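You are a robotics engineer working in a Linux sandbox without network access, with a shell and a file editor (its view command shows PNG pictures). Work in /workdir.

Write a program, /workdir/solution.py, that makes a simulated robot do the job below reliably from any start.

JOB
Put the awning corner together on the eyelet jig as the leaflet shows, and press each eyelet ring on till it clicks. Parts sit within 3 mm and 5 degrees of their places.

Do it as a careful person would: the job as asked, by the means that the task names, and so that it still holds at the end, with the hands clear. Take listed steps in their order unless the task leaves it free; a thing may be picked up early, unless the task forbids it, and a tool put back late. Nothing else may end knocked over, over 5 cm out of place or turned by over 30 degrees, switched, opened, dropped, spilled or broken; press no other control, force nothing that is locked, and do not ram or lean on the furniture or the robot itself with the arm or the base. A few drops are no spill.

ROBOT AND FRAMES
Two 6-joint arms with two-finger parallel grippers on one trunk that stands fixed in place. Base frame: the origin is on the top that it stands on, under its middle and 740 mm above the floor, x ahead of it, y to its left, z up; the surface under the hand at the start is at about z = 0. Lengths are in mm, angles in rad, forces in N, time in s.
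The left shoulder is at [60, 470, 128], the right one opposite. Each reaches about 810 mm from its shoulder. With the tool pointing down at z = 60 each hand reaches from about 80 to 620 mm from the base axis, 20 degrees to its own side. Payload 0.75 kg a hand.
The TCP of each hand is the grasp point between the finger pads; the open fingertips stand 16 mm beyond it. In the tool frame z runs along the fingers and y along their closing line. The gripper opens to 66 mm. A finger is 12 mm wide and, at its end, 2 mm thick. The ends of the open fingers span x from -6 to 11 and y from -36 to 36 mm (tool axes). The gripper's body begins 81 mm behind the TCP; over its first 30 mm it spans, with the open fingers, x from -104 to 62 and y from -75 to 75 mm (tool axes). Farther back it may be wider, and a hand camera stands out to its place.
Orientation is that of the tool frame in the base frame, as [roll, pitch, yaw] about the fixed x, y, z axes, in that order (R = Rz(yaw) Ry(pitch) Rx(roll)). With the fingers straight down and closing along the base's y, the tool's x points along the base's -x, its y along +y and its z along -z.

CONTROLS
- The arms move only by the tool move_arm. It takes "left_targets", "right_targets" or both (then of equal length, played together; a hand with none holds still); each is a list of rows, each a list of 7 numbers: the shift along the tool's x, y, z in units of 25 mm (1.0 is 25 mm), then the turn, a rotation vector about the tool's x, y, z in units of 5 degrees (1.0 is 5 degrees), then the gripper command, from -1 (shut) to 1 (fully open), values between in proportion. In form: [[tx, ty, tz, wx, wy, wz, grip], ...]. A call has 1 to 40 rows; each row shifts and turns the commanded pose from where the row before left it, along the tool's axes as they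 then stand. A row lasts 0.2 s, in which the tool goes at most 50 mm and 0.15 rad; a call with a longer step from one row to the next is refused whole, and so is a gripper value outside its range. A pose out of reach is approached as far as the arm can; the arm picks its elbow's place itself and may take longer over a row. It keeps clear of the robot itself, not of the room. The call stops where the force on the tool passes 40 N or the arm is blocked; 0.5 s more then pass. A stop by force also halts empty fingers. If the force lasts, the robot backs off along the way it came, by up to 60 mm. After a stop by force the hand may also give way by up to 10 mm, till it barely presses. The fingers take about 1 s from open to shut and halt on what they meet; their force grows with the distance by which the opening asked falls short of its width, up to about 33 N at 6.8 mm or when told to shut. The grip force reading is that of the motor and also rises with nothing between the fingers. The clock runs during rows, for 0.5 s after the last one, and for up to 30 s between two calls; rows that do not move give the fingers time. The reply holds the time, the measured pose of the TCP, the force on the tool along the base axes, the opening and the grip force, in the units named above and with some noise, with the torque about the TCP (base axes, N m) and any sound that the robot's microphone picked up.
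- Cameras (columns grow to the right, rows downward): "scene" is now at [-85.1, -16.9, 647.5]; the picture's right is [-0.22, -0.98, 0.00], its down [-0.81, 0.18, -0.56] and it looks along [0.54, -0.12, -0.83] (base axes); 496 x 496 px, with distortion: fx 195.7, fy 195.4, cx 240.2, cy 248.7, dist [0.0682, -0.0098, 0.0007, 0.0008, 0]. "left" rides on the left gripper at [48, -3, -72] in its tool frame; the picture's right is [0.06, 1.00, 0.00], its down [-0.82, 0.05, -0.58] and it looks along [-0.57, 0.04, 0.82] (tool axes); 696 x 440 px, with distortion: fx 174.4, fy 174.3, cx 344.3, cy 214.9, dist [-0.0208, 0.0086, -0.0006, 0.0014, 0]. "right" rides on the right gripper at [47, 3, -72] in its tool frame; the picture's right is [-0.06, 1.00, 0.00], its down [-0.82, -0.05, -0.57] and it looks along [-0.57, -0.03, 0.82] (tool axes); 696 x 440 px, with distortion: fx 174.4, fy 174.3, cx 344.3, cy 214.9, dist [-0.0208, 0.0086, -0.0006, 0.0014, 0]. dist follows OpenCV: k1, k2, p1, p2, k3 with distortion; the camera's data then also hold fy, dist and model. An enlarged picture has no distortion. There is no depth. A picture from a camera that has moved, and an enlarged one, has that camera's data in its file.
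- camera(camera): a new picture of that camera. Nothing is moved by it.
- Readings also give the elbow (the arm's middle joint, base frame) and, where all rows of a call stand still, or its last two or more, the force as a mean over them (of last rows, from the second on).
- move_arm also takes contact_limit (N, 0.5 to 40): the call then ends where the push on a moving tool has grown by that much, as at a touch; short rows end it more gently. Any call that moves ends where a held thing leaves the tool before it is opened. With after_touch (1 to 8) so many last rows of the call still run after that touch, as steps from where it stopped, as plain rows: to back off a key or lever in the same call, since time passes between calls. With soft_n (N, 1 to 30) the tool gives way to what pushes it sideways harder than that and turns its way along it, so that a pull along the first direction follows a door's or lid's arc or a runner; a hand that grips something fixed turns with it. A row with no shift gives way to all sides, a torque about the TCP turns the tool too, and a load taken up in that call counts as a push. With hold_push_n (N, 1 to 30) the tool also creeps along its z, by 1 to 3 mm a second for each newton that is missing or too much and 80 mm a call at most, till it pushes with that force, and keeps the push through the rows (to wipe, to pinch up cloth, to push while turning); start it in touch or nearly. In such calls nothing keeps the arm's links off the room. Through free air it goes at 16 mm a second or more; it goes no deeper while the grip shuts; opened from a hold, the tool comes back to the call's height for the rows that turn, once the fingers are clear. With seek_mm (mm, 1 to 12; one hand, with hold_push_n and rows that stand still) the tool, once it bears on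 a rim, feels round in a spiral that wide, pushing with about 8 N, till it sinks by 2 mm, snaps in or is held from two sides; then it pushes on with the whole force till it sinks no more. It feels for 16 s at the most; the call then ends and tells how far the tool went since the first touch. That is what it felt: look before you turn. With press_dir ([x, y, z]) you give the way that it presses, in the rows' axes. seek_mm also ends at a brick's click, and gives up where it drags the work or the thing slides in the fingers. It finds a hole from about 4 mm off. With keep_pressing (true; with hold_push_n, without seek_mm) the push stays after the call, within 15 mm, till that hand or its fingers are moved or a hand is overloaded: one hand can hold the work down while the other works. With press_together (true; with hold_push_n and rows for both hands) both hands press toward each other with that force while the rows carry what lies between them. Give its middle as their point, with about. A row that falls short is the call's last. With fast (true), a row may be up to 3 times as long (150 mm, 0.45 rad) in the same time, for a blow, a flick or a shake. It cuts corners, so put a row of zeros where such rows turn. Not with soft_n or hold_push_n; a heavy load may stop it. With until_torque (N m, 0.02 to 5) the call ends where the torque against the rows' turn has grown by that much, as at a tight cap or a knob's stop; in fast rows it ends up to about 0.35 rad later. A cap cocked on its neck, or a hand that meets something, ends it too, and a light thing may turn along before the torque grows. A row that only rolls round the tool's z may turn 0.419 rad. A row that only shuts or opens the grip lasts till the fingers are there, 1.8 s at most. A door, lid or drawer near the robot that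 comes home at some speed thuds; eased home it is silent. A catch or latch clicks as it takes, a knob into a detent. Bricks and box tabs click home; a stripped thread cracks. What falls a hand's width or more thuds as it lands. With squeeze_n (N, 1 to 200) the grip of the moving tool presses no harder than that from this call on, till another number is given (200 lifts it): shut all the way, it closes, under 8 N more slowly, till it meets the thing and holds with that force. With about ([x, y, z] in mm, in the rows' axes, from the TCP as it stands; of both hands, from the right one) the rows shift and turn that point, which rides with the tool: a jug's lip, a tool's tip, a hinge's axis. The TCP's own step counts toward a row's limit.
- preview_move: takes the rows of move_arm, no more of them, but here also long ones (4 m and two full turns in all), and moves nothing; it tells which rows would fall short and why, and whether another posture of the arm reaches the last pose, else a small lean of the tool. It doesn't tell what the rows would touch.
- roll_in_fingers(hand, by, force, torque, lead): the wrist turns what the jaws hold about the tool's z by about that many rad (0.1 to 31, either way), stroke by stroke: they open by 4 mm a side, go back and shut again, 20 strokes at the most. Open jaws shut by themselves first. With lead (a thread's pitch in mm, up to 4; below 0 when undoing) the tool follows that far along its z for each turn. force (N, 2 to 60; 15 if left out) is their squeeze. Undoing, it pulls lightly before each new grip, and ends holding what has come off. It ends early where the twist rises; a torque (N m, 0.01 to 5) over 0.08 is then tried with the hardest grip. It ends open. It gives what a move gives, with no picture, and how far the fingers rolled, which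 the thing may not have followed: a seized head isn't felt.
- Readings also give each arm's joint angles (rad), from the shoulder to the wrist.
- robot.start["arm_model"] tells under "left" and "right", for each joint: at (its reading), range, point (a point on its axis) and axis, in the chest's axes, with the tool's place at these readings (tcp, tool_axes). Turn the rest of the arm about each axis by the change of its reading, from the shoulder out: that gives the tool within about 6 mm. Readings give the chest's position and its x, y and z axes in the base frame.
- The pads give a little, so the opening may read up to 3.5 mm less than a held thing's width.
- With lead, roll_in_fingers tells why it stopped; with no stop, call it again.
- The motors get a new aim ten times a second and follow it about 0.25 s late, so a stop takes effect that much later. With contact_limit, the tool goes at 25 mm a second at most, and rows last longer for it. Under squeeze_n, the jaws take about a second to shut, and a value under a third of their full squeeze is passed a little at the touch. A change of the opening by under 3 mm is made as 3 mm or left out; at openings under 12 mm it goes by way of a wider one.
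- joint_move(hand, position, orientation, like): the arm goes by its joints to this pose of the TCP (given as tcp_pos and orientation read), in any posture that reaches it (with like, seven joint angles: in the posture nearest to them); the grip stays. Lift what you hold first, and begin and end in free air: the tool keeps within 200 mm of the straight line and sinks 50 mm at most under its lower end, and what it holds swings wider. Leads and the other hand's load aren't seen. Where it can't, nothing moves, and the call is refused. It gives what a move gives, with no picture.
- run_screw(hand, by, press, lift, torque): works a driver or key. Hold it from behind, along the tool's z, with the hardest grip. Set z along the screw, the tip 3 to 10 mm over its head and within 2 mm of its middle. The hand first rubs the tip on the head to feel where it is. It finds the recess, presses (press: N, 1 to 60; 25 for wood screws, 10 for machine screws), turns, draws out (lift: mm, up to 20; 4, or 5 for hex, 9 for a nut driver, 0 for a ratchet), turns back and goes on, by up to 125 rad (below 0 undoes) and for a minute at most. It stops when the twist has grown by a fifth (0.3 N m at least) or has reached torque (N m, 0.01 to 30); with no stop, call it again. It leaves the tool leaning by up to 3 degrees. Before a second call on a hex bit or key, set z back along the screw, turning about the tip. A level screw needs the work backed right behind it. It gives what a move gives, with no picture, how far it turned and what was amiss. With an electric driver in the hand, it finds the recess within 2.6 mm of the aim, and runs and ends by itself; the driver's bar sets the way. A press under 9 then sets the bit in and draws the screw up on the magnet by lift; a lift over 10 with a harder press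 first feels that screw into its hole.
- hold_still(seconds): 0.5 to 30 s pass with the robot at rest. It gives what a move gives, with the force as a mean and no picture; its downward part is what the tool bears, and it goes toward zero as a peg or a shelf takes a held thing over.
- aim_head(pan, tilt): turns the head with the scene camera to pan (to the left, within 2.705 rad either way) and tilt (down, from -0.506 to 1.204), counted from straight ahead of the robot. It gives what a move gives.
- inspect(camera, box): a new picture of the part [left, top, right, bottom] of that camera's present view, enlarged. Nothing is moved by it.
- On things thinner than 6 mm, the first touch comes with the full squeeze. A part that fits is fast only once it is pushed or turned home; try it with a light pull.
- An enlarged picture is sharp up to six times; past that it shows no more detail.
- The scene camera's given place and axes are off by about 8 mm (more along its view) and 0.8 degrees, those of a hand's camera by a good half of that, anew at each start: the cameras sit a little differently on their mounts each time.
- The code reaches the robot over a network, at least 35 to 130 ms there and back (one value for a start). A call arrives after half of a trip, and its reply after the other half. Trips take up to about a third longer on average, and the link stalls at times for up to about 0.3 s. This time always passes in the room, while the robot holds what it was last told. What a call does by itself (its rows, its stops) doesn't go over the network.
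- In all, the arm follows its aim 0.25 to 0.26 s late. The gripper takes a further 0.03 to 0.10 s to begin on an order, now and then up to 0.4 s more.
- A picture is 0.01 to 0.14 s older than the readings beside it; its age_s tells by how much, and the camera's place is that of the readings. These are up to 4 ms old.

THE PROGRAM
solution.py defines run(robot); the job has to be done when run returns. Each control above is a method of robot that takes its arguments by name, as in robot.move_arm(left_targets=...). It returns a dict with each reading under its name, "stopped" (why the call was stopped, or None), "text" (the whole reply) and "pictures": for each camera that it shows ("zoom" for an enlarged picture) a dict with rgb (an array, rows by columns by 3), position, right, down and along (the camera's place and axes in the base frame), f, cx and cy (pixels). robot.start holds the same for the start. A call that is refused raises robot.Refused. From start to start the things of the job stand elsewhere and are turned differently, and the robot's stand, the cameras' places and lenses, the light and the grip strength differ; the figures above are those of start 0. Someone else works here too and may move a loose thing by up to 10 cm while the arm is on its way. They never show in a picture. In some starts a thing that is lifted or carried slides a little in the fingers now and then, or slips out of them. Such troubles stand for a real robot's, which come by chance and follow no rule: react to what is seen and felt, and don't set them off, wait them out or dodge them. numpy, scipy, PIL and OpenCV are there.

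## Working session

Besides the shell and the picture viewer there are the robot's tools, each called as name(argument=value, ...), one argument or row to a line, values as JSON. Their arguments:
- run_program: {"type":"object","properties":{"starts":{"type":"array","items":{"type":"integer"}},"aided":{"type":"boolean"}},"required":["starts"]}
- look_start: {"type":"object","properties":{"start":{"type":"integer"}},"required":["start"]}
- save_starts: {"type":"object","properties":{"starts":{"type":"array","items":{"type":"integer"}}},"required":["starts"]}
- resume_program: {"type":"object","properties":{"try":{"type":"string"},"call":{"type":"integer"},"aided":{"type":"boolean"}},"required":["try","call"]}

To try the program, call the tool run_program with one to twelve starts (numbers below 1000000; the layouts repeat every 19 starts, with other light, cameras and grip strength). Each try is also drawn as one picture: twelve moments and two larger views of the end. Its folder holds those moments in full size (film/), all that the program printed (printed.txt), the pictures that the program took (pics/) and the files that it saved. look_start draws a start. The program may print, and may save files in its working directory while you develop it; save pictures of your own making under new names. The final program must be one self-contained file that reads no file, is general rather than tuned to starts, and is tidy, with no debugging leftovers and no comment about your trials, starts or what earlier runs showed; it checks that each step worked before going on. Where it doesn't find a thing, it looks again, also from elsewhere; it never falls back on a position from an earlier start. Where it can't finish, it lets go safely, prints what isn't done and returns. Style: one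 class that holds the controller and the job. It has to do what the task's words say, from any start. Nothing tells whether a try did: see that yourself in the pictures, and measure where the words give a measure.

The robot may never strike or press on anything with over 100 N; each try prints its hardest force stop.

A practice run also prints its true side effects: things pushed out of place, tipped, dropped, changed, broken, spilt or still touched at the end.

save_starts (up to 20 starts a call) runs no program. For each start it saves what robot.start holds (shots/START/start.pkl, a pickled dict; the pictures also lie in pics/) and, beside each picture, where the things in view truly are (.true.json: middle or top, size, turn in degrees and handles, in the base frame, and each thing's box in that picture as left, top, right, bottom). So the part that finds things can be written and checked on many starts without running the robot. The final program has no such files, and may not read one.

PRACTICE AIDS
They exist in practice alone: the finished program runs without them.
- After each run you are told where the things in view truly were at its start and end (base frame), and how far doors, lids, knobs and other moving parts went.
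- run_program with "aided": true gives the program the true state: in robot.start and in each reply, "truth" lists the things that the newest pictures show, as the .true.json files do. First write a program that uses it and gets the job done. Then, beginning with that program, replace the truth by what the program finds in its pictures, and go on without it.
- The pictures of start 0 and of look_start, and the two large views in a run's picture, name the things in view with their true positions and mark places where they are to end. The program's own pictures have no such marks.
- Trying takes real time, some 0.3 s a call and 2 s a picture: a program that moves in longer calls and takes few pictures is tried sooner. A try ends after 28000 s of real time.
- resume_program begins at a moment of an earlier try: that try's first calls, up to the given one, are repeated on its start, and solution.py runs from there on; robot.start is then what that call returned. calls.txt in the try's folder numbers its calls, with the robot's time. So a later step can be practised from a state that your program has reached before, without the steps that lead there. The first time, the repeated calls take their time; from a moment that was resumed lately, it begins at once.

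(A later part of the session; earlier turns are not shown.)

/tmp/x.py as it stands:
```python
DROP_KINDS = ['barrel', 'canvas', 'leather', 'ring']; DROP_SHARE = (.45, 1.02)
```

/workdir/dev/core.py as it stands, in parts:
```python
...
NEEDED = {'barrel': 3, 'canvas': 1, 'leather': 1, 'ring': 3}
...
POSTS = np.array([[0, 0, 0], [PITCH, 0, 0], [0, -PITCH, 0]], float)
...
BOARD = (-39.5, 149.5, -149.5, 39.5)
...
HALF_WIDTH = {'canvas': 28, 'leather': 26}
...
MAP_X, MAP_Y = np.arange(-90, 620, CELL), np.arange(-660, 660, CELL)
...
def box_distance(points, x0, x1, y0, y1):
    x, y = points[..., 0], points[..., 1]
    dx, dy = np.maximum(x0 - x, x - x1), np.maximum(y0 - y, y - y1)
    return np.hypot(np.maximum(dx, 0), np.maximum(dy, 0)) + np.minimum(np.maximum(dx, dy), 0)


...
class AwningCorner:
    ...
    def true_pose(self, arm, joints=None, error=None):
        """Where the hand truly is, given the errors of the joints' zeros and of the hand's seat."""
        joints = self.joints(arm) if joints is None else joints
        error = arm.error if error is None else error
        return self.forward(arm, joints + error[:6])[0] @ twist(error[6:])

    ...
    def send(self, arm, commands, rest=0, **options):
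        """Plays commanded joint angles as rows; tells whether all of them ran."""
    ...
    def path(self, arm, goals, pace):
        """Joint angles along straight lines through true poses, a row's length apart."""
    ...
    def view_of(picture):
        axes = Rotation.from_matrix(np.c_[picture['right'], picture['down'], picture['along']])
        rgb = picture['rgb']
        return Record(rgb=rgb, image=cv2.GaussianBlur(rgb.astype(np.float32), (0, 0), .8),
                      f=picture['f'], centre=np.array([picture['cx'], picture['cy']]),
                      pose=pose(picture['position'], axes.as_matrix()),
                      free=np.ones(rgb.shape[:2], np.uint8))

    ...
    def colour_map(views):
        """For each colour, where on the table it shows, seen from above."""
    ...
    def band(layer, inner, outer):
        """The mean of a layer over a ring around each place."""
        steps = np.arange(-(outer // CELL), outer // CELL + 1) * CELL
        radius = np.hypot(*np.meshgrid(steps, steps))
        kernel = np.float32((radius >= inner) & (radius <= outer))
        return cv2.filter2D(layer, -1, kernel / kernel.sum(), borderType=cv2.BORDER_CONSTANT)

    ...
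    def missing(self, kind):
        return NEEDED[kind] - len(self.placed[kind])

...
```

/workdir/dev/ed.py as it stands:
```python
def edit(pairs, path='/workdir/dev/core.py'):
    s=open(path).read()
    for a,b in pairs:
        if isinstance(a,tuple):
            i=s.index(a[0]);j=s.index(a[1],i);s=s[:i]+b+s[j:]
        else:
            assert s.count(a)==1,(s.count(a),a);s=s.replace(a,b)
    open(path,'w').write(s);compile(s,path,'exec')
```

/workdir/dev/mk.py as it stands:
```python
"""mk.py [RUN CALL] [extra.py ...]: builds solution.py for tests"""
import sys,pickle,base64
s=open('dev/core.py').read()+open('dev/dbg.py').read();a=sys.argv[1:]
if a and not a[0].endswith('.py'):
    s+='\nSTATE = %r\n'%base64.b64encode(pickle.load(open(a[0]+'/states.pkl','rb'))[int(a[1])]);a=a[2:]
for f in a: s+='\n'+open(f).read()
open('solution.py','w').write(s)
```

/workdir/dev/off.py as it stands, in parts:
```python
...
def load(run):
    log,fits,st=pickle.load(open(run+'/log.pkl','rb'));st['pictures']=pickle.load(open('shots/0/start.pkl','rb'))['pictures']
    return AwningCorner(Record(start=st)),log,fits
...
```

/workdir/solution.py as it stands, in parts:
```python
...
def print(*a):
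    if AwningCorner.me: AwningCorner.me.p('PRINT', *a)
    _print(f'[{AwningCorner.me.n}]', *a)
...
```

View /workdir/runs/024_start60/film.png

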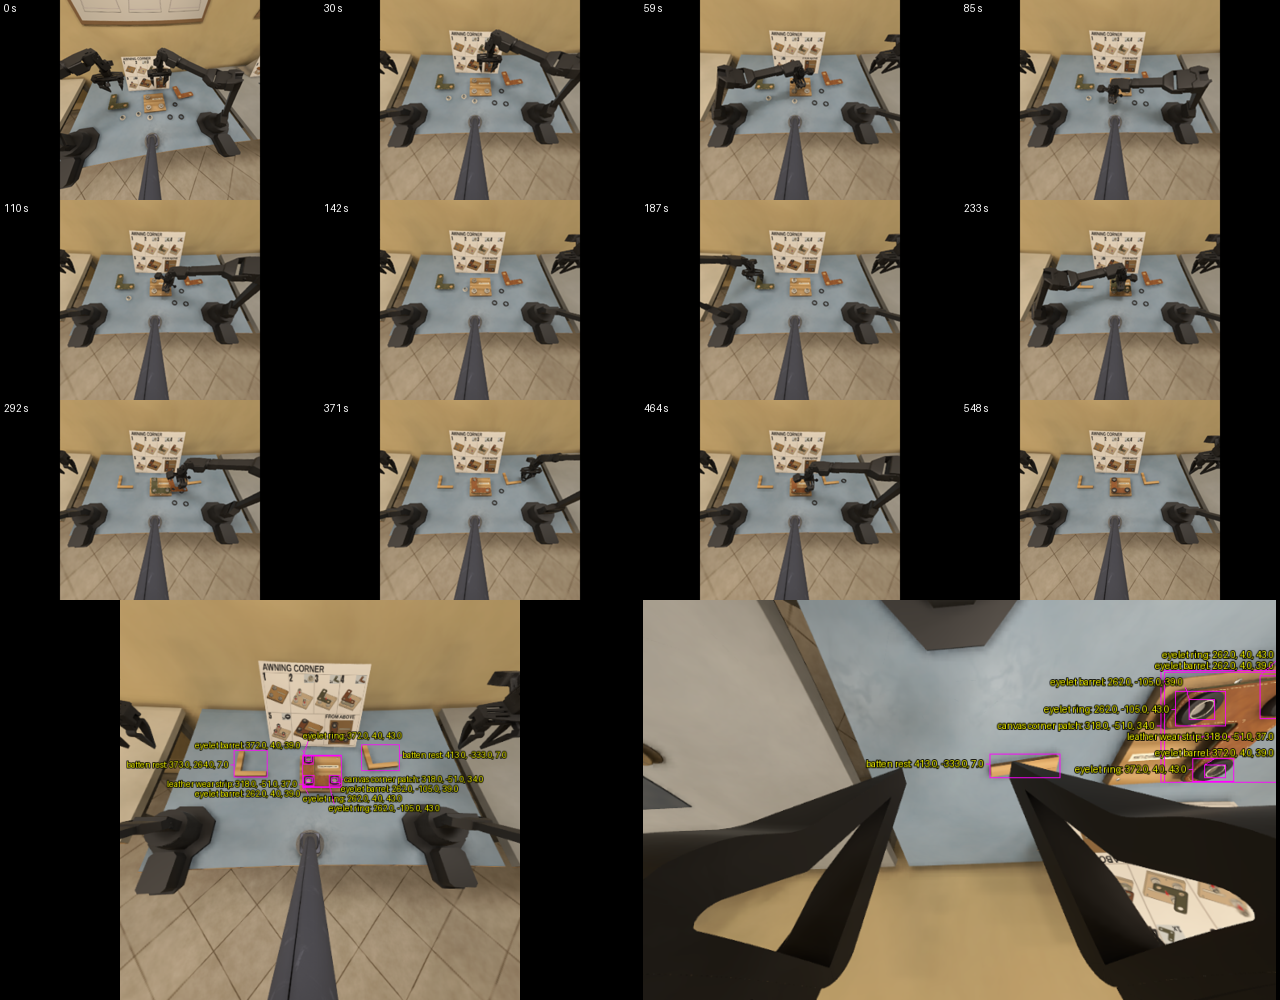

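```bash
cd /workdir; cat runs/020_start39/pics/240_zoom.json | head -c 600; echo; cat > dev/o8.py <<'EOF'
import glob,json,re;from off import *
J,_,_=load('runs/022_start52');real=[];ph=[]
for run in sorted(glob.glob('runs/02[0234]_*')):
    try: T=open(run+'/trace.txt').read()
    except: continue
    V=[]
    for f in sorted(glob.glob(run+'/pics/*_zoom.json')):
        d=json.load(open(f))
        if d['position'][2]>550: d['rgb']=cv2.imread(f[:-4]+'png')[...,::-1];V.append(J.view_of(d))
    for k in range(0,len(V)-1,2):
        ly=J.colour_map(V[k:k+2]);dark=ly['dark']+.6*ly['shade']
        around=J.band(ly['table']+ly['shade'],29,38)
        s=(J.band(dark,14,21)-J.band(ly['dark'],0,8)-J.band(dark,28,36))*(around>.6);do=J.band(ly['dark'],14,21)
        grid=np.stack(np.meshgrid(MAP_X,MAP_Y,indexing='ij'),-1);s*=norm(grid,axis=-1)>62
        while s.max()>.36:
            r,c=np.unravel_index(s.argmax(),s.shape);real.append((round(float(s.max()),2),round(float(do[r,c]),2),grid[r,c].tolist(),run[5:],k));s[norm(grid-grid[r,c],axis=-1)<38]=0
real.sort();print(len(real))
for x in real[:34]:print(*x)
print('lowest dark among strong',sorted((x[1],x[0]) for x in real if x[0]>.62)[:8])
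EOF
python3 dev/o8.py
```

```text
{"position": [-96.3, -0.0, 635.4], "right": [-0.0006, -1.0, 0.0], "down": [-0.9134, 0.0006, -0.4071], "along": [0.4071, -0.0003, -0.9134], "f": 515.7, "cx": 41.5, "cy": 258.2, "age_s": 0.05}
305
0.36 0.0 [240, -606] 022_start60 0
0.36 -0.0 [374, -642] 020_start55 2
0.36 0.0 [588, -380] 022_start64 2
0.36 0.0 [592, -234] 020_start39 4
0.36 0.0 [596, 498] 023_start62 4
0.37 0.0 [372, -638] 020_start55 0
0.37 0.0 [600, 482] 023_start62 20
0.37 0.0 [600, 496] 022_start62 0
0.37 0.0 [600, 496] 023_start62 0
0.38 -0.0 [258, -552] 022_start60 2
0.38 0.0 [282, -572] 020_start44 2
0.38 0.0 [600, 480] 023_start62 14
0.39 -0.0 [596, 498] 022_start62 2
0.39 0.0 [596, 498] 023_start62 2
0.39 0.0 [596, 498] 023_start62 10
0.39 0.0 [596, 498] 023_start62 12
0.4 0.0 [-4, -316] 020_start39 0
0.4 -0.0 [250, -564] 023_start60 14
0.4 0.0 [252, -552] 023_start60 10
0.4 0.0 [380, -640] 020_start55 6
0.4 0.0 [596, 498] 023_start62 6
0.41 0.0 [258, -544] 023_start60 0
0.41 0.0 [382, -640] 020_start55 4
0.41 0.0 [598, -238] 020_start39 0
0.42 0.0 [-2, -316] 020_start39 2
0.42 0.0 [598, -238] 020_start39 2
0.43 -0.0 [-2, -316] 020_start39 4
0.43 0.0 [250, -552] 023_start60 8
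0.44 0.0 [252, -554] 023_start60 12
0.47 0.0 [256, -550] 024_start60 0
0.48 0.0 [258, -544] 022_start60 0
0.81 0.78 [240, -222] 023_start62 20
0.81 0.78 [240, -222] 023_start62 22
0.88 0.71 [94, -268] 023_start62 4
lowest dark among strong [(0.71, 0.88), (0.71, 0.88), (0.72, 0.89), (0.73, 0.89), (0.73, 0.89), (0.73, 0.89), (0.73, 0.89), (0.73, 0.89)]
```

```bash
cd /workdir; cat > /tmp/e.py <<'EOF'
import sys; sys.path.insert(0,'/workdir/dev')
from ed import edit
edit([
("""        scores = {'ring': self.band(dark, 14, 21) - self.band(layers['dark'], 0, 8) - self.band(dark, 28, 36),
""","""        scores = {'ring': self.band(dark, 14, 21) - self.band(layers['dark'], 0, 8) - self.band(dark, 28, 36)
                  - (self.band(layers['dark'], 14, 21) < .15),
"""),
("        for index in np.argsort(-room):\n", "        away = np.array([norm(place[:2, 3] - [250, 250 * arm.side]) for place in places])\n        for index in np.argsort(away - 20 * np.minimum(room, 35)):\n"),
])
EOF
python3 /tmp/e.py; cat > dev/drop2.py <<'EOF'

_D = AwningCorner
MOST_SETBACKS = 30
class AwningCorner(_D):
    cut = None; rng = None
    def carry(self, arm, place):
        if self.rng is None:
            self.rng = np.random.default_rng(int(abs(self.robot.start['left_tcp_pos'][0]) * 10) + SEED)
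            self.todo = {(k, i) for k in DROP_KINDS for i in range(NEEDED[k])}
        key = arm.held.kind, len(self.placed[arm.held.kind])
        if sys._getframe(1).f_code.co_name != 'set_down' and key in self.todo:
            self.todo.remove(key); self.cut = True
        try: return _D.carry(self, arm, place)
        finally: self.cut = None
    def follow(self, arm, path, rest=0):
        if self.cut and len(path) > 3:
            self.cut = None
            fine = np.vstack([np.linspace(a, b, 6)[1:] for a, b in zip(path, path[1:])])
            P = np.array([(inv(self.jig) @ self.true_pose(arm, q) @ arm.held.pose)[:3, 3] for q in fine])
            edge = np.abs(box_distance(P, *BOARD) - 8) < 14
            post = norm(P[:, None, :2] - POSTS[:, :2], axis=-1).min(1) < 42
            ok = np.nonzero((edge | post | (arm.held.kind in HALF_WIDTH)) & (P[:, 2] > 50))[0]
            n = self.rng.choice(ok) if len(ok) else len(fine) - 1
            _D.follow(self, arm, list(path[:n // 5 + 1]) + [fine[n]], 1)
            at = inv(self.jig) @ self.true_pose(arm) @ arm.held.pose
            arm.grip = 1.; self.send(arm, [], rest=1)
            raise RuntimeError(f'DROP {arm.held.kind} {at[:2,3].round()}')
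        return _D.follow(self, arm, path, rest)
    def advance(self):
        if all(not self.missing(k) for k in DROP_KINDS): self.placed = {k: set(range(n)) for k, n in NEEDED.items()}; return
        return _D.advance(self)
EOF
echo "DROP_KINDS = ['barrel']; SEED = 0" > /tmp/x.py; python3 dev/mk.py dev/drop2.py /tmp/x.py
```

```text
(no output)
```

run_program(
  starts=[57,58,59,63],
)

```text
start 57: the program ran to its end; ended at 313 s after 185 calls; force stops 0; side effects: none; picture: runs/025_start57/film.png
truly, at the start (base frame, mm): canvas corner patch middle [412.0, 246.0, 16.0], turned -100.0 degrees; leather wear strip middle [358.0, -451.0, 16.0], turned -113.0 degrees; eyelet barrel middle [187.0, 42.0, 9.0], turned -84.0 degrees; eyelet barrel middle [442.0, -221.0, 9.0], turned -40.0 degrees; eyelet barrel middle [150.0, 110.0, 9.0], turned 86.0 degrees; eyelet ring middle [315.0, -280.0, 4.0], turned 66.0 degrees; eyelet ring middle [434.0, 103.0, 4.0], turned -65.0 degrees; eyelet ring middle [155.0, -297.0, 4.0], turned 30.0 degrees; batten rest middle [413.0, 244.0, 7.0], turned -100.0 degrees; leaflet middle [611.0, -100.0, 133.0], turned -90.0 degrees
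truly, at the end (base frame, mm): canvas corner patch middle [412.0, 246.0, 16.0], turned -100.0 degrees; leather wear strip middle [358.0, -451.0, 16.0], turned -113.0 degrees; eyelet barrel middle [262.0, -45.0, 39.0], turned -110.0 degrees; eyelet barrel middle [261.0, -155.0, 39.0], turned 1.0 degrees; eyelet barrel middle [372.0, -45.0, 39.0], turned 147.0 degrees; eyelet ring middle [315.0, -280.0, 4.0], turned 66.0 degrees; eyelet ring middle [434.0, 103.0, 4.0], turned -65.0 degrees; eyelet ring middle [155.0, -297.0, 4.0], turned 30.0 degrees; batten rest middle [359.0, -453.0, 7.0], turned -113.0 degrees; batten rest middle [413.0, 244.0, 7.0], turned -100.0 degrees
[37] Setback: DROP barrel [96. 39.].
[76] Setback: DROP barrel [ 141. -155.].
[84] set upright barrel 180
[156] Setback: DROP barrel [99. 31.].
[185] The awning corner is together.
[185] cpu 24

start 58: the program ran to its end; ended at 3022 s after 1082 calls; force stops 0; side effects: none; picture: runs/025_start58/film.png
truly, at the start (base frame, mm): canvas corner patch middle [255.0, 259.0, 16.0], turned -92.0 degrees; leather wear strip middle [489.0, -355.0, 16.0], turned -99.0 degrees; eyelet barrel middle [460.0, -60.0, 9.0], turned 17.0 degrees; eyelet barrel middle [327.0, 96.0, 9.0], turned -59.0 degrees; eyelet barrel middle [436.0, 27.0, 9.0], turned -164.0 degrees; eyelet ring middle [114.0, -33.0, 4.0], turned 27.0 degrees; eyelet ring middle [326.0, -363.0, 4.0], turned -45.0 degrees; eyelet ring middle [388.0, -212.0, 4.0], turned -173.0 degrees; batten rest middle [491.0, -357.0, 7.0], turned -99.0 degrees; batten rest middle [256.0, 257.0, 7.0], turned -92.0 degrees; leaflet middle [607.0, 24.0, 133.0], turned -91.0 degrees
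truly, at the end (base frame, mm): canvas corner patch middle [255.0, 259.0, 16.0], turned -92.0 degrees; leather wear strip middle [489.0, -355.0, 16.0], turned -99.0 degrees; eyelet barrel middle [262.0, -105.0, 39.0], turned -171.0 degrees; eyelet barrel middle [262.0, 5.0, 39.0], turned 178.0 degrees; eyelet barrel middle [490.0, 55.0, 15.0], turned 97.0 degrees; eyelet ring middle [114.0, -33.0, 4.0], turned 27.0 degrees; eyelet ring middle [326.0, -363.0, 4.0], turned -45.0 degrees; eyelet ring middle [388.0, -212.0, 4.0], turned -173.0 degrees; batten rest middle [256.0, 257.0, 7.0], turned -92.0 degrees; batten rest middle [491.0, -357.0, 7.0], turned -99.0 degrees
[37] Setback: DROP barrel [28. 10.].
[43] hunt barrel
[71] Setback: the barrel is not where it was.
[85] Setback: DROP barrel [ 17. -98.].
[91] hunt barrel
[93] set upright barrel 180
[172] Setback: DROP barrel [151.  29.].
[178] hunt barrel
[209] Setback: no barrel in sight.
[212] hunt barrel
[243] Setback: no barrel in sight.
[246] hunt barrel
[271] set upright barrel 121
[273] Setback: the barrel is not where it was.
[276] hunt barrel
[307] Setback: no barrel in sight.
[310] hunt barrel
[341] Setback: no barrel in sight.
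[344] hunt barrel
[375] Setback: no barrel in sight.
[378] hunt barrel
[409] Setback: no barrel in sight.
[412] hunt barrel
[443] Setback: no barrel in sight.
[446] hunt barrel
[477] Setback: no barrel in sight.
[480] hunt barrel
[511] Setback: no barrel in sight.
[514] hunt barrel
[545] Setback: no barrel in sight.
[548] hunt barrel
[579] Setback: no barrel in sight.
[582] hunt barrel
[613] Setback: no barrel in sight.
[616] hunt barrel
[647] Setback: no barrel in sight.
[650] hunt barrel
[681] Setback: no barrel in sight.
[684] hunt barrel
[709] set upright barrel 121
[711] Setback: the barrel is not where it was.
[714] hunt barrel
[745] Setback: no barrel in sight.
[748] hunt barrel
[779] Setback: no barrel in sight.
[782] hunt barrel
[813] Setback: no barrel in sight.
[816] hunt barrel
[847] Setback: no barrel in sight.
[850] hunt barrel
[881] Setback: no barrel in sight.
[884] hunt barrel
[915] Setback: no barrel in sight.
[918] hunt barrel
[949] Setback: no barrel in sight.
[952] hunt barrel
[977] set upright barrel 121
[979] Setback: the barrel is not where it was.
[982] hunt barrel
[1013] Setback: no barrel in sight.
[1016] hunt barrel
[1047] Setback: no barrel in sight.
[1050] hunt barrel
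[1081] Setback: no barrel in sight.
[1082] Not fitted: 1 barrel, 1 canvas, 1 leather, 3 ring.
[1082] cpu 1247

start 59: the program ran to its end; ended at 401 s after 208 calls; force stops 0; side effects: none; picture: runs/025_start59/film.png
truly, at the start (base frame, mm): canvas corner patch middle [283.0, 358.0, 16.0], turned -60.0 degrees; leather wear strip middle [308.0, -357.0, 16.0], turned -109.0 degrees; eyelet barrel middle [177.0, 143.0, 9.0], turned -128.0 degrees; eyelet barrel middle [356.0, 56.0, 9.0], turned -44.0 degrees; eyelet barrel middle [342.0, 148.0, 9.0], turned 34.0 degrees; eyelet ring middle [8.0, -112.0, 4.0], turned -72.0 degrees; eyelet ring middle [230.0, -198.0, 4.0], turned -114.0 degrees; eyelet ring middle [340.0, -168.0, 4.0], turned -42.0 degrees; leaflet middle [511.0, 0.0, 133.0], turned -90.0 degrees; batten rest middle [285.0, 358.0, 7.0], turned -60.0 degrees; batten rest middle [309.0, -358.0, 7.0], turned -109.0 degrees
truly, at the end (base frame, mm): canvas corner patch middle [283.0, 358.0, 16.0], turned -60.0 degrees; leather wear strip middle [308.0, -357.0, 16.0], turned -109.0 degrees; eyelet barrel middle [162.0, -56.0, 39.0], turned -88.0 degrees; eyelet barrel middle [272.0, 55.0, 39.0], turned 3.0 degrees; eyelet barrel middle [162.0, 54.0, 39.0], turned 126.0 degrees; eyelet ring middle [8.0, -112.0, 4.0], turned -72.0 degrees; eyelet ring middle [230.0, -198.0, 4.0], turned -114.0 degrees; eyelet ring middle [340.0, -168.0, 4.0], turned -42.0 degrees; batten rest middle [285.0, 358.0, 7.0], turned -60.0 degrees; batten rest middle [309.0, -358.0, 7.0], turned -109.0 degrees
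[37] Setback: DROP barrel [  9. -32.].
[43] hunt barrel
[48] Setback: the barrel is not where it was.
[51] hunt barrel
[86] Setback: DROP barrel [ 24. -22.].
[92] hunt barrel
[135] Setback: DROP barrel [149. -19.].
[141] hunt barrel
[145] set upright barrel 180
[208] The awning corner is together.
[208] cpu 34

start 63: the program ran to its end; ended at 2387 s after 854 calls; force stops 0; side effects: none; picture: runs/025_start63/film.png
truly, at the start (base frame, mm): canvas corner patch middle [364.0, 257.0, 16.0], turned -75.0 degrees; leather wear strip middle [421.0, -434.0, 16.0], turned -107.0 degrees; eyelet barrel middle [404.0, 12.0, 9.0], turned -20.0 degrees; eyelet barrel middle [314.0, 46.0, 9.0], turned 85.0 degrees; eyelet barrel middle [80.0, 188.0, 9.0], turned 3.0 degrees; eyelet ring middle [201.0, -386.0, 4.0], turned 21.0 degrees; eyelet ring middle [415.0, -169.0, 4.0], turned 162.0 degrees; eyelet ring middle [303.0, -264.0, 4.0], turned 151.0 degrees; batten rest middle [366.0, 256.0, 7.0], turned -75.0 degrees; leaflet middle [561.0, -100.0, 133.0], turned -90.0 degrees; batten rest middle [422.0, -436.0, 7.0], turned -107.0 degrees
truly, at the end (base frame, mm): canvas corner patch middle [364.0, 257.0, 16.0], turned -75.0 degrees; leather wear strip middle [421.0, -434.0, 16.0], turned -107.0 degrees; eyelet barrel middle [322.0, -45.0, 39.0], turned 174.0 degrees; eyelet barrel middle [212.0, -45.0, 39.0], turned 35.0 degrees; eyelet barrel middle [178.0, 40.0, 15.0], turned -93.0 degrees; eyelet ring middle [201.0, -386.0, 4.0], turned 21.0 degrees; eyelet ring middle [412.0, -173.0, 4.0], turned 167.0 degrees; eyelet ring middle [303.0, -264.0, 4.0], turned 151.0 degrees; batten rest middle [422.0, -436.0, 7.0], turned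 -107.0 degrees; batten rest middle [366.0, 256.0, 7.0], turned -75.0 degrees
[37] Setback: DROP barrel [-29.  48.].
[45] set upright barrel 121
[47] Setback: the barrel is not where it was.
[52] set upright barrel 121
[55] Setback: the barrel is not where it was.
[58] hunt barrel
[113] hunt barrel
[158] Setback: DROP barrel [122.  -5.].
[164] hunt barrel
[198] hunt barrel
[251] hunt barrel
[282] Setback: no barrel in sight.
[285] hunt barrel
[316] Setback: no barrel in sight.
[319] hunt barrel
[350] Setback: no barrel in sight.
[353] hunt barrel
[384] Setback: no barrel in sight.
[387] hunt barrel
[418] Setback: no barrel in sight.
[421] hunt barrel
[433] set upright barrel 180
[435] Setback: the barrel is not where it was.
[438] hunt barrel
[468] Setback: the barrel is not in the fingers.
[475] hunt barrel
[479] Setback: the barrel is not where it was.
[482] hunt barrel
[486] Setback: the barrel is not where it was.
[489] hunt barrel
[493] Setback: the barrel is not where it was.
[496] hunt barrel
[502] Setback: the barrel is not where it was.
[505] hunt barrel
[519] Setback: the barrel is not where it was.
[522] hunt barrel
[549] Setback: no barrel in sight.
[552] hunt barrel
[558] Setback: the barrel is not where it was.
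[561] hunt barrel
[565] Setback: the barrel is not where it was.
[568] hunt barrel
[582] Setback: the barrel is not in the fingers.
[589] hunt barrel
[616] Setback: no barrel in sight.
[619] hunt barrel
[646] Setback: no barrel in sight.
[649] hunt barrel
[661] Setback: the barrel is not where it was.
[664] hunt barrel
[691] Setback: no barrel in sight.
[694] hunt barrel
[721] Setback: no barrel in sight.
[724] hunt barrel
[751] Setback: no barrel in sight.
[754] hunt barrel
[781] Setback: no barrel in sight.
[784] hunt barrel
[790] Setback: the barrel is not where it was.
[794] hunt barrel
[806] Setback: the barrel is not in the fingers.
[812] hunt barrel
[838] Setback: no barrel in sight.
[841] hunt barrel
[853] Setback: the barrel is not where it was.
[854] Not fitted: 1 barrel, 1 canvas, 1 leather, 3 ring.
[854] cpu 996
```

```bash
cd /workdir; ls; ls dev runs; wc -l dev/core.py; sed -n 1,400p dev/core.py
```

```text
dev
pics
runs
shots
solution.py
start0
dev:
a.png
an1.py
an10.py
an2.py
an3.py
an4.py
an5.py
an6.py
an7.py
an8.py
an9.py
b.png
base.py
core.py
core_v1.py
core_v2.py
core_v3.py
dbg.py
drop.py
drop2.py
e1.py
e2.py
e3.py
e4.py
e5.py
e6.py
ed.py
geo.py
kin.py
m.png
m1.py
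m2.py
m3.py
m4.py
m5.py
m6.py
m7.py
m8.py
m9.py
mk.py
mont.py
o0.png
o1.png
o1.py
o2.png
o2.py
o3.png
o3.py
o4.png
o4.py
o5.png
o5.py
o6.py
o7.py
o8.py
obs.pkl
off.py
p1.py
sheet.py
st.py
t1.py
t2.py
t3.py
t4.py
t5.py
t6.py
t7.py
vis0.py
x1.py
x2.py
x3.py

runs:
002_start1
003_start4
004_start4
005_start4
006_start4
007_start4
007_start9
008_start4
009_start0
009_start1
010_start19
010_start2
010_start20
010_start3
010_start4
010_start5
010_start6
010_start7
010_start8
010_start9
011_start10
011_start11
011_start12
011_start13
011_start14
011_start15
011_start16
011_start17
011_start18
012_start3
013_start3
013_start5
014_start3
015_start3
015_start5
016_start1
016_start3
016_start5
017_start38
017_start40
017_start42
017_start44
017_start45
017_start46
017_start47
017_start48
018_start44
019_start38
020_start39
020_start41
020_start43
020_start44
020_start49
020_start50
020_start51
020_start52
020_start53
020_start54
020_start55
020_start56
021_start52
022_start52
022_start57
022_start58
022_start59
022_start60
022_start61
022_start62
022_start63
022_start64
022_start65
022_start66
022_start67
023_start57
023_start58
023_start59
023_start60
023_start61
023_start62
024_start60
025_start57
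025_start58
025_start59
025_start63
1481 dev/core.py
"""Assembles the awning corner on the eyelet jig: barrels, canvas, leather, rings.

Poses are 4 x 4 matrices in the base frame, in mm. A hand's frame is the tool's, moved to the
middle of the fingertips. A part's frame lies under it, at its axis or its corner hole.
"""
from itertools import permutations, product
from types import SimpleNamespace as Record

import cv2
import numpy as np
from numpy.linalg import inv, norm
from scipy.spatial.transform import Rotation

# Robot
JOINTS = [0, 1, 3, 4, 5, 6]
FINGERTIPS = np.array([2.85, 0, 16.5])
FULL_GAP = 66
PLAY = np.array([4.4, 2.1, 2.6, 1.6, 1.8, 4.8]) / 1000      # half the friction band of an unloaded joint
STIFFNESS = np.array([43, 265, 227, 10, 37, 10]) * 1000.    # N mm per rad
MOST_STRETCH, MOST_ROLL, LEAST_ELBOW = 590, 2.6, .36
DOWN = np.diag([-1., 1, -1])
HAND_BODY = np.array([[x, side * y, -97] for x, y in ((-107, 0), (-107, 40), (-50, 75), (0, 75), (45, 75), (60, 30))
                      for side in (1, -1)], float)
POLE, POLE_RADIUS = np.array([-15, 0]), 40
LEAFLET_LEAN = .34

# Jig and parts, the latter in the leaflet's order
NEEDED = {'barrel': 3, 'canvas': 1, 'leather': 1, 'ring': 3}
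PITCH = 110
POSTS = np.array([[0, 0, 0], [PITCH, 0, 0], [0, -PITCH, 0]], float)
MIDDLE = np.array([PITCH / 2, -PITCH / 2, 0])
BOARD = (-39.5, 149.5, -149.5, 39.5)
LABEL = (77.4, 92.8, -137.2, -40.8)
BOARD_TOP, ANVIL_TOP, PIN_TOP, TUBE_TOP = 18, 30, 41.2, 47.2
FLANGE, RING_HEIGHT, SHEET, BATTEN, BATTEN_HALF_WIDTH = 2.5, 8, 3, 14, 12
RIM, TUBE, BORE, HOLE = 22, 13, 10.9, 14
HALF_WIDTH = {'canvas': 28, 'leather': 26}
SEAT = {'barrel': ANVIL_TOP, 'canvas': ANVIL_TOP + FLANGE, 'leather': ANVIL_TOP + FLANGE + SHEET,
        'ring': ANVIL_TOP + FLANGE + 2 * SHEET}
ENTRY = {kind: (PIN_TOP if kind == 'barrel' else TUBE_TOP) - seat for kind, seat in SEAT.items()}

# Grasps
WIDTH = {'barrel': 2 * TUBE, 'canvas': 56, 'leather': 52, 'ring': 2 * RIM}
OPENING = {'barrel': 46, 'canvas': FULL_GAP, 'leather': FULL_GAP, 'ring': 60}
SQUEEZE = {'barrel': 20, 'canvas': 20, 'leather': 20, 'ring': 200}
TIP_HEIGHT = {'barrel': 5.5, 'canvas': -5.5, 'leather': -5, 'ring': 2.3}
SHEET_GRIP = 41
LEANS = np.radians([0, 10, 20])
PECKS = [(0, 0), (0, 0), (1.8, 0), (-1.8, 0), (0, 1.8), (0, -1.8)]
THREADING = 6.5
MOST_SETBACKS = 16

# Fallen parts: height of the rim's middle, radius and height of the corners from there, tilts at rest and in righting
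PIVOT = {'barrel': 1.25, 'ring': 3}
PROFILE = {'barrel': [(RIM, -1.25), (RIM, 1.25), (TUBE, 16)], 'ring': [(RIM, -3), (RIM, 3.2), (19, 5)]}
FALLEN = {'barrel': (180, 121), 'ring': (180,)}
RIGHTING = {'barrel': (180, 121, 55), 'ring': (180, 90, 45)}

# Colours as the logarithm of their ratio to the table's, and how colour changes across an edge
COLOURS = {'table': (0, 0, 0), 'shade': (-.35, -.36, -.38), 'canvas': (-.37, -.49, -.88),
           'leather': (.05, -.45, -1), 'wood': (.25, -.04, -.5), 'dark': (-1.15, -1.2, -1.22),
           'white': (.35, .23, .1)}
ANY, BRIGHTER, DARKER = (0, 0, 0), (.4, .4, .4), (-.4, -.4, -.4)
BLUER, REDDER = (-.7, 0, .7), (.9, .3, 0)
CELL = 2
MAP_X, MAP_Y = np.arange(-90, 620, CELL), np.arange(-660, 660, CELL)


def turn(vector):
    return cv2.Rodrigues(np.array(vector, float))[0]


def turn_of(matrix):
    return Rotation.from_matrix(matrix[:3, :3]).as_rotvec()


def pose(place=(0, 0, 0), axes=np.eye(3)):
    matrix = np.eye(4)
    matrix[:3, :3], matrix[:3, 3] = axes, place
    return matrix


def twist(six):
    return pose(six[:3], turn(six[3:]))


def twist_of(matrix):
    return np.r_[matrix[:3, 3], turn_of(matrix)]


def level(place, yaw=0.):
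    return pose(place, turn([0, 0, yaw]))


def yaw_of(matrix):
    return np.arctan2(matrix[1, 0], matrix[0, 0])


def apply(matrix, points):
    return np.asarray(points) @ matrix[:3, :3].T + matrix[:3, 3]


def raised(matrix, height):
    return pose([0, 0, height]) @ matrix


def tilt_of(matrix):
    return np.arccos(np.clip(matrix[2, 2], -1, 1))


def leaning(lean):
    """A hand that points down and leans along x, with its camera on the lower side."""
    return pose(axes=turn([0, -lean, 0]) @ DOWN)


def part(kind, place, lie=0):
    """A loose part; lie is by how many degrees it has fallen over, and its frame then stays level."""
    return Record(kind=kind, pose=place, lie=lie)


def pivot_of(kind, lie):
    """A level frame at the middle of the rim of a round part that rests at this tilt."""
    angle = np.radians(lie)
    return pose([0, 0, max(radius * np.sin(angle) - height * np.cos(angle) for radius, height in PROFILE[kind])])


def project(view, points):
    """Pixels of points that are given in the camera's frame."""
    return points[..., :2] / np.maximum(points[..., 2:], 1) * view.f + view.centre


def sample(image, pixels):
    blocks = np.array_split(pixels.astype(np.float32), 1 + len(pixels) // 30000)
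    return np.concatenate([cv2.remap(image, block, None, cv2.INTER_LINEAR, borderMode=cv2.BORDER_REPLICATE)
                           for block in blocks])


def segment(start, end, change, count):
    """Edge rows: point, direction, and the change of colour toward the direction's right."""
    start, end = np.array(start, float), np.array(end, float)
    points = start + np.outer((np.arange(count) + .5) / count, end - start)
    return np.c_[points, np.tile(np.r_[(end - start) / norm(end - start), change], (count, 1))]


def circle(centre, radius, height, change, count=40):
    """Edge rows of a level circle; the change of colour counts outward."""
    angle = (np.arange(count) + .5) * 2 * np.pi / count
    cos, sin = np.cos(angle), np.sin(angle)
    return np.c_[centre[0] + radius * cos, centre[1] + radius * sin, height + 0 * cos,
                 -sin, cos, 0 * cos, np.tile(change, (count, 1))]


def outline(corners, height, change, margin=0., spacing=5):
    """Edge rows of a level polygon that runs anticlockwise, less a margin at the corners."""
    rows = []
    for start, end in zip(corners, np.roll(corners, -1, 0)):
        length = norm(end - start)
        inset = (end - start) * margin / length
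        rows.append(segment([*(start + inset), height], [*(end - inset), height], change,
                            max(3, int((length - 2 * margin) / spacing))))
    return np.vstack(rows)


def rectangle(x0, x1, y0, y1):
    return np.array([[x0, y0], [x1, y0], [x1, y1], [x0, y1]])


def corner_shape(half):
    far = PITCH + half
    return np.array([[-half, half], [-half, -far], [half, -far], [half, -half], [far, -half],
                     [far, half]], float)


def box_distance(points, x0, x1, y0, y1):
    x, y = points[..., 0], points[..., 1]
    dx, dy = np.maximum(x0 - x, x - x1), np.maximum(y0 - y, y - y1)
    return np.hypot(np.maximum(dx, 0), np.maximum(dy, 0)) + np.minimum(np.maximum(dx, dy), 0)


def corner_distance(points, half):
    return np.minimum(box_distance(points, -half, PITCH + half, -half, half),
                      box_distance(points, -half, half, -PITCH - half, half))


def wall_shown(edges, eye):
    """How wide the wall under each level edge shows, per mm of its height; its outside is on the right."""
    return ((eye[0] - edges[:, 0]) * edges[:, 4] - (eye[1] - edges[:, 1]) * edges[:, 3]) / (eye[2] - edges[:, 2])


def facing(edges, eye):
    return wall_shown(edges, eye) > 0


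def sight_line(edges, eye, height):
    """Where the lines from the edges to the eye pass the given height."""
    points = edges[:, :3]
    return points + (eye - points) * ((height - points[:, 2]) / (eye[2] - points[:, 2]))[:, None]


def unhidden(edges, eye, centre, radius, bottom, top):
    """The edges that an upright cylinder does not hide."""
    seen = np.ones(len(edges), bool)
    for height in np.linspace(bottom, top, 4):
        away = norm(sight_line(edges, eye, height)[:, :2] - centre[:2], axis=1)
        seen &= (edges[:, 2] > height - .1) | (away > radius)
    return edges[seen]


class AwningCorner:
    """The controller of both arms and the job that they do."""

    def __init__(self, robot):
        self.robot = robot
        self.reading = robot.start
        self.arms = [self.describe_arm(name) for name in ('left', 'right')]
        self.scene = self.jig = self.jig_from_head = self.leaflet = self.lost = None
        self.doubt = np.diag(np.r_[([.045] * 6 + [1.5] * 3 + [.008] * 3) * 2, 12, 12, .03] ** 2)
        self.loose, self.not_found, self.battens = [], [], {}
        self.tried, self.failed = [], []
        self.placed = {kind: set() for kind in NEEDED}
        self.clicks = 0

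    # ---------------------------------------------------------------- kinematics

    def describe_arm(self, name):
        model = self.robot.start['arm_model'][name]
        chest = pose(self.reading['chest position'], np.transpose(self.reading['chest axes']))
        axes = np.array(model['axis'])[JOINTS] @ chest[:3, :3].T
        tool_axes = Rotation.from_matrix(np.transpose(model['tool_axes'])).as_matrix()
        arm = Record(name=name, axes=axes / norm(axes, axis=1)[:, None],
                     points=apply(chest, np.array(model['point'])[JOINTS]),
                     home=np.array(model['at'])[JOINTS], limits=np.array(model['range'])[JOINTS],
                     hand=chest @ pose(model['tcp'], tool_axes) @ pose(FINGERTIPS),
                     error=np.zeros(12), bias=np.zeros(6), command=None, grip=1., held=None,
                     lens=self.view_of(self.robot.start['pictures'][name]), mount=np.eye(4),
                     parked=False, adrift=False, calibrated=False)
        arm.side = np.sign(arm.points[0, 1])
        arm.wrist = apply(inv(arm.hand), arm.points[4])
        arm.camera = inv(self.read_pose(arm)) @ arm.lens.pose
        return arm

    @staticmethod
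    def forward(arm, joints):
        """The hand's pose and its Jacobian."""
        chain, axes, points = np.eye(4), [], []
        for axis, point, angle in zip(arm.axes, arm.points, joints - arm.home):
            axes.append(chain[:3, :3] @ axis)
            points.append(apply(chain, point))
            step = turn(axis * angle)
            chain = chain @ pose(point - step @ point, step)
        hand = chain @ arm.hand
        return hand, np.vstack([np.cross(axes, hand[:3, 3] - points).T, np.transpose(axes)])

    def inverse(self, arm, goal, joints):
        for _ in range(40):
            hand, jacobian = self.forward(arm, joints)
            miss = np.r_[goal[:3, 3] - hand[:3, 3], turn_of(goal @ inv(hand))]
            step = np.linalg.lstsq(jacobian, miss, rcond=None)[0]
            joints = joints + step / max(1, np.abs(step).max() / .3)
            if np.abs(step).max() < 1e-5:
                return joints
        return None

    def read_pose(self, arm):
        axes = Rotation.from_euler('xyz', self.reading[arm.name + '_orientation']).as_matrix()
        return pose(self.reading[arm.name + '_tcp_pos'], axes) @ pose(FINGERTIPS)

    def joints(self, arm):
        rough = np.array(self.reading[arm.name + '_joint angles'])[JOINTS]
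        fine = self.inverse(arm, self.read_pose(arm), rough)
        return rough if fine is None else fine

    def true_pose(self, arm, joints=None, error=None):
        """Where the hand truly is, given the errors of the joints' zeros and of the hand's seat."""
        joints = self.joints(arm) if joints is None else joints
        error = arm.error if error is None else error
        return self.forward(arm, joints + error[:6])[0] @ twist(error[6:])

    @staticmethod
    def posture(arm, hand):
        """Roughly the waist's and the wrist's turn, and how far the wrist is from the shoulder."""
        out = apply(hand, arm.wrist) - arm.points[1]
        waist = np.arctan2(out[1], out[0])
        return waist, (yaw_of(hand @ pose(axes=DOWN)) - waist + np.pi) % (2 * np.pi) - np.pi, norm(out)

    def joints_for(self, arm, goal):
        """The readings at which the hand truly has this pose, or None if it is out of reach."""
        waist, roll, _ = self.posture(arm, goal)
        seed = np.array([-arm.side * waist, .2, 1.2, 0, 1.7, roll * np.sign(arm.axes[5, 2])])
        joints = self.inverse(arm, goal @ inv(twist(arm.error[6:])), seed)
        if joints is None:
            return None
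        joints = joints - arm.error[:6]
        within = (joints > arm.limits[:, 0] + .06) & (joints < arm.limits[:, 1] - .06)
        return joints if within.all() and joints[2] > LEAST_ELBOW else None

    def off_base(self, arm, hand):
        """How much farther from the arm's base the hand is than it has to be."""
        askew = 150 * abs(self.posture(arm, hand)[1]) + 400 * tilt_of(hand @ pose(axes=DOWN))
        return norm(hand[:2, 3] - arm.points[0, :2]) - 135 - min(80, askew)

    def reaches(self, arm, hand):
        """Whether the arm takes a pose with ease."""
        _, roll, stretch = self.posture(arm, hand)
        return abs(roll) < MOST_ROLL and stretch < MOST_STRETCH and self.off_base(arm, hand) > 0

    def within_reach(self, arm, goal):
        """The pose, drawn toward the arm's shoulder as far as is needed to reach it with ease."""
        inward = np.r_[arm.points[0, :2] - goal[:2, 3], 0]
        for back in range(0, 400, 10):
            near = pose(inward / norm(inward) * back) @ goal
            if self.posture(arm, near)[2] < MOST_STRETCH:
                return near
        raise RuntimeError('a pose is out of reach')

    # ---------------------------------------------------------------- room to move

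    def crowding(self, arm, hand):
        """The cost of the hand, or a sheet in it, coming near the pole, the arm's base or the leaflet."""
        body = apply(hand, HAND_BODY)
        if arm.held and arm.held.kind in HALF_WIDTH:
            edge = outline(corner_shape(HALF_WIDTH[arm.held.kind] + 5), 0, ANY, spacing=20)[:, :3]
            body = np.vstack([body, apply(hand @ arm.held.pose, edge)])
        room = norm(body[:, :2] - POLE, axis=1) - POLE_RADIUS
        if self.leaflet:
            face = self.leaflet.foot + LEAFLET_LEAN * body[:, 2]
            room = np.minimum(room, np.max([face - body[:, 0], self.leaflet.low - body[:, 1],
                                            body[:, 1] - self.leaflet.high], 0))
        return max(0, 45 - room.min(), -2 * self.off_base(arm, hand)) ** 2 / 50

    def roomy(self, arm, goal):
        """The pose within reach, shifted sideways if the hand has no room there."""
        shifts = sorted(product(range(-90, 91, 30), repeat=2), key=norm)
        hands = [self.within_reach(arm, pose([*shift, 0]) @ goal) for shift in shifts]
        return min(hands, key=lambda hand: max(30, self.crowding(arm, hand)))

    def sweep(self, arm, start, end):
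        """Roughly the poses that the hand passes between two others."""
        swing = sum(self.posture(arm, end)[:2]) - sum(self.posture(arm, start)[:2])
        count = int(max(norm(end[:3, 3] - start[:3, 3]) / 40, abs(swing) / .3)) + 2
        return [(1 - share) * pose(start[:3, 3], turn([0, 0, share * swing]) @ start[:3, :3])
                + share * pose(end[:3, 3], turn([0, 0, (share - 1) * swing]) @ end[:3, :3])
                for share in np.linspace(0, 1, count)]

    def route(self, arm, start, end):
        """The way between two poses: straight, or by a place where the hand has room to turn."""
        def crowding_along(way):
            return [self.crowding(arm, hand) for leg in zip(way, way[1:]) for hand in self.sweep(arm, *leg)]

        def cost(way):
            crowding, places = crowding_along(way), np.array(way)[:, :3, 3]
            return max(crowding) + np.mean(crowding) + norm(np.diff(places, axis=0), axis=1).sum() / 100

        ways, straight = [[start, end]], crowding_along([start, end])
        if max(straight) < max(straight[0], straight[-1]) + 2:
            return ways[0]
        for share, x, y in product((0, .5, 1), (-120, -60, 0, 60, 120), (-80, 0, 80)):
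            place = (1 - share) * start[:3, 3] + share * end[:3, 3] + [x, y, 0]
            turning = [pose(place, hand[:3, :3]) for hand in (start, end)]
            if all(self.reaches(arm, hand) for hand in turning):
                ways.append([start, *turning, end])
        return min(ways, key=cost)

    # ---------------------------------------------------------------- motion

    def call(self, control, **arguments):
        reply = getattr(self.robot, control)(**arguments)
        if 'left_tcp_pos' in reply:
            self.reading = reply
        heard = ' '.join(line for line in reply['text'].splitlines() if line.startswith('heard'))
        self.clicks += 'snap' in heard or 'click' in heard
        return reply

    def gap(self, arm):
        return self.reading[arm.name + '_finger_gap']

    def anchor(self, arm):
        """Commands the present pose by the joints, which leaves the commanded pose known."""
        joints = self.joints(arm) + self.hang(arm, self.joints(arm))[0]
        tool = self.forward(arm, joints)[0] @ pose(-FINGERTIPS)
        self.call('joint_move', hand=arm.name, position=tool[:3, 3].tolist(),
                  orientation=Rotation.from_matrix(tool[:3, :3]).as_euler('xyz').tolist(),
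                  like=np.insert(joints, 2, 0).tolist())
        arm.command, arm.adrift = joints, False

    def send(self, arm, commands, rest=0, **options):
        """Plays commanded joint angles as rows; tells whether all of them ran."""
        rows, tool = [], self.forward(arm, arm.command)[0] @ pose(-FINGERTIPS)
        for joints in commands:
            goal = self.forward(arm, joints)[0] @ pose(-FINGERTIPS)
            step = twist_of(inv(tool) @ goal)
            count = int(max(norm(step[:3]) / 48, norm(step[3:]) / .145)) + 1
            for index in range(count):
                part = twist_of(inv(tool) @ goal) / (count - index)
                rows.append([*(part[:3] / 25), *(part[3:] / np.radians(5)), arm.grip])
                tool = tool @ twist(part)
            arm.command = joints
        rows += [[0] * 6 + [arm.grip]] * rest
        for first in range(0, len(rows), 40):
            batch = np.array(rows[first:first + 40], float).tolist()
```

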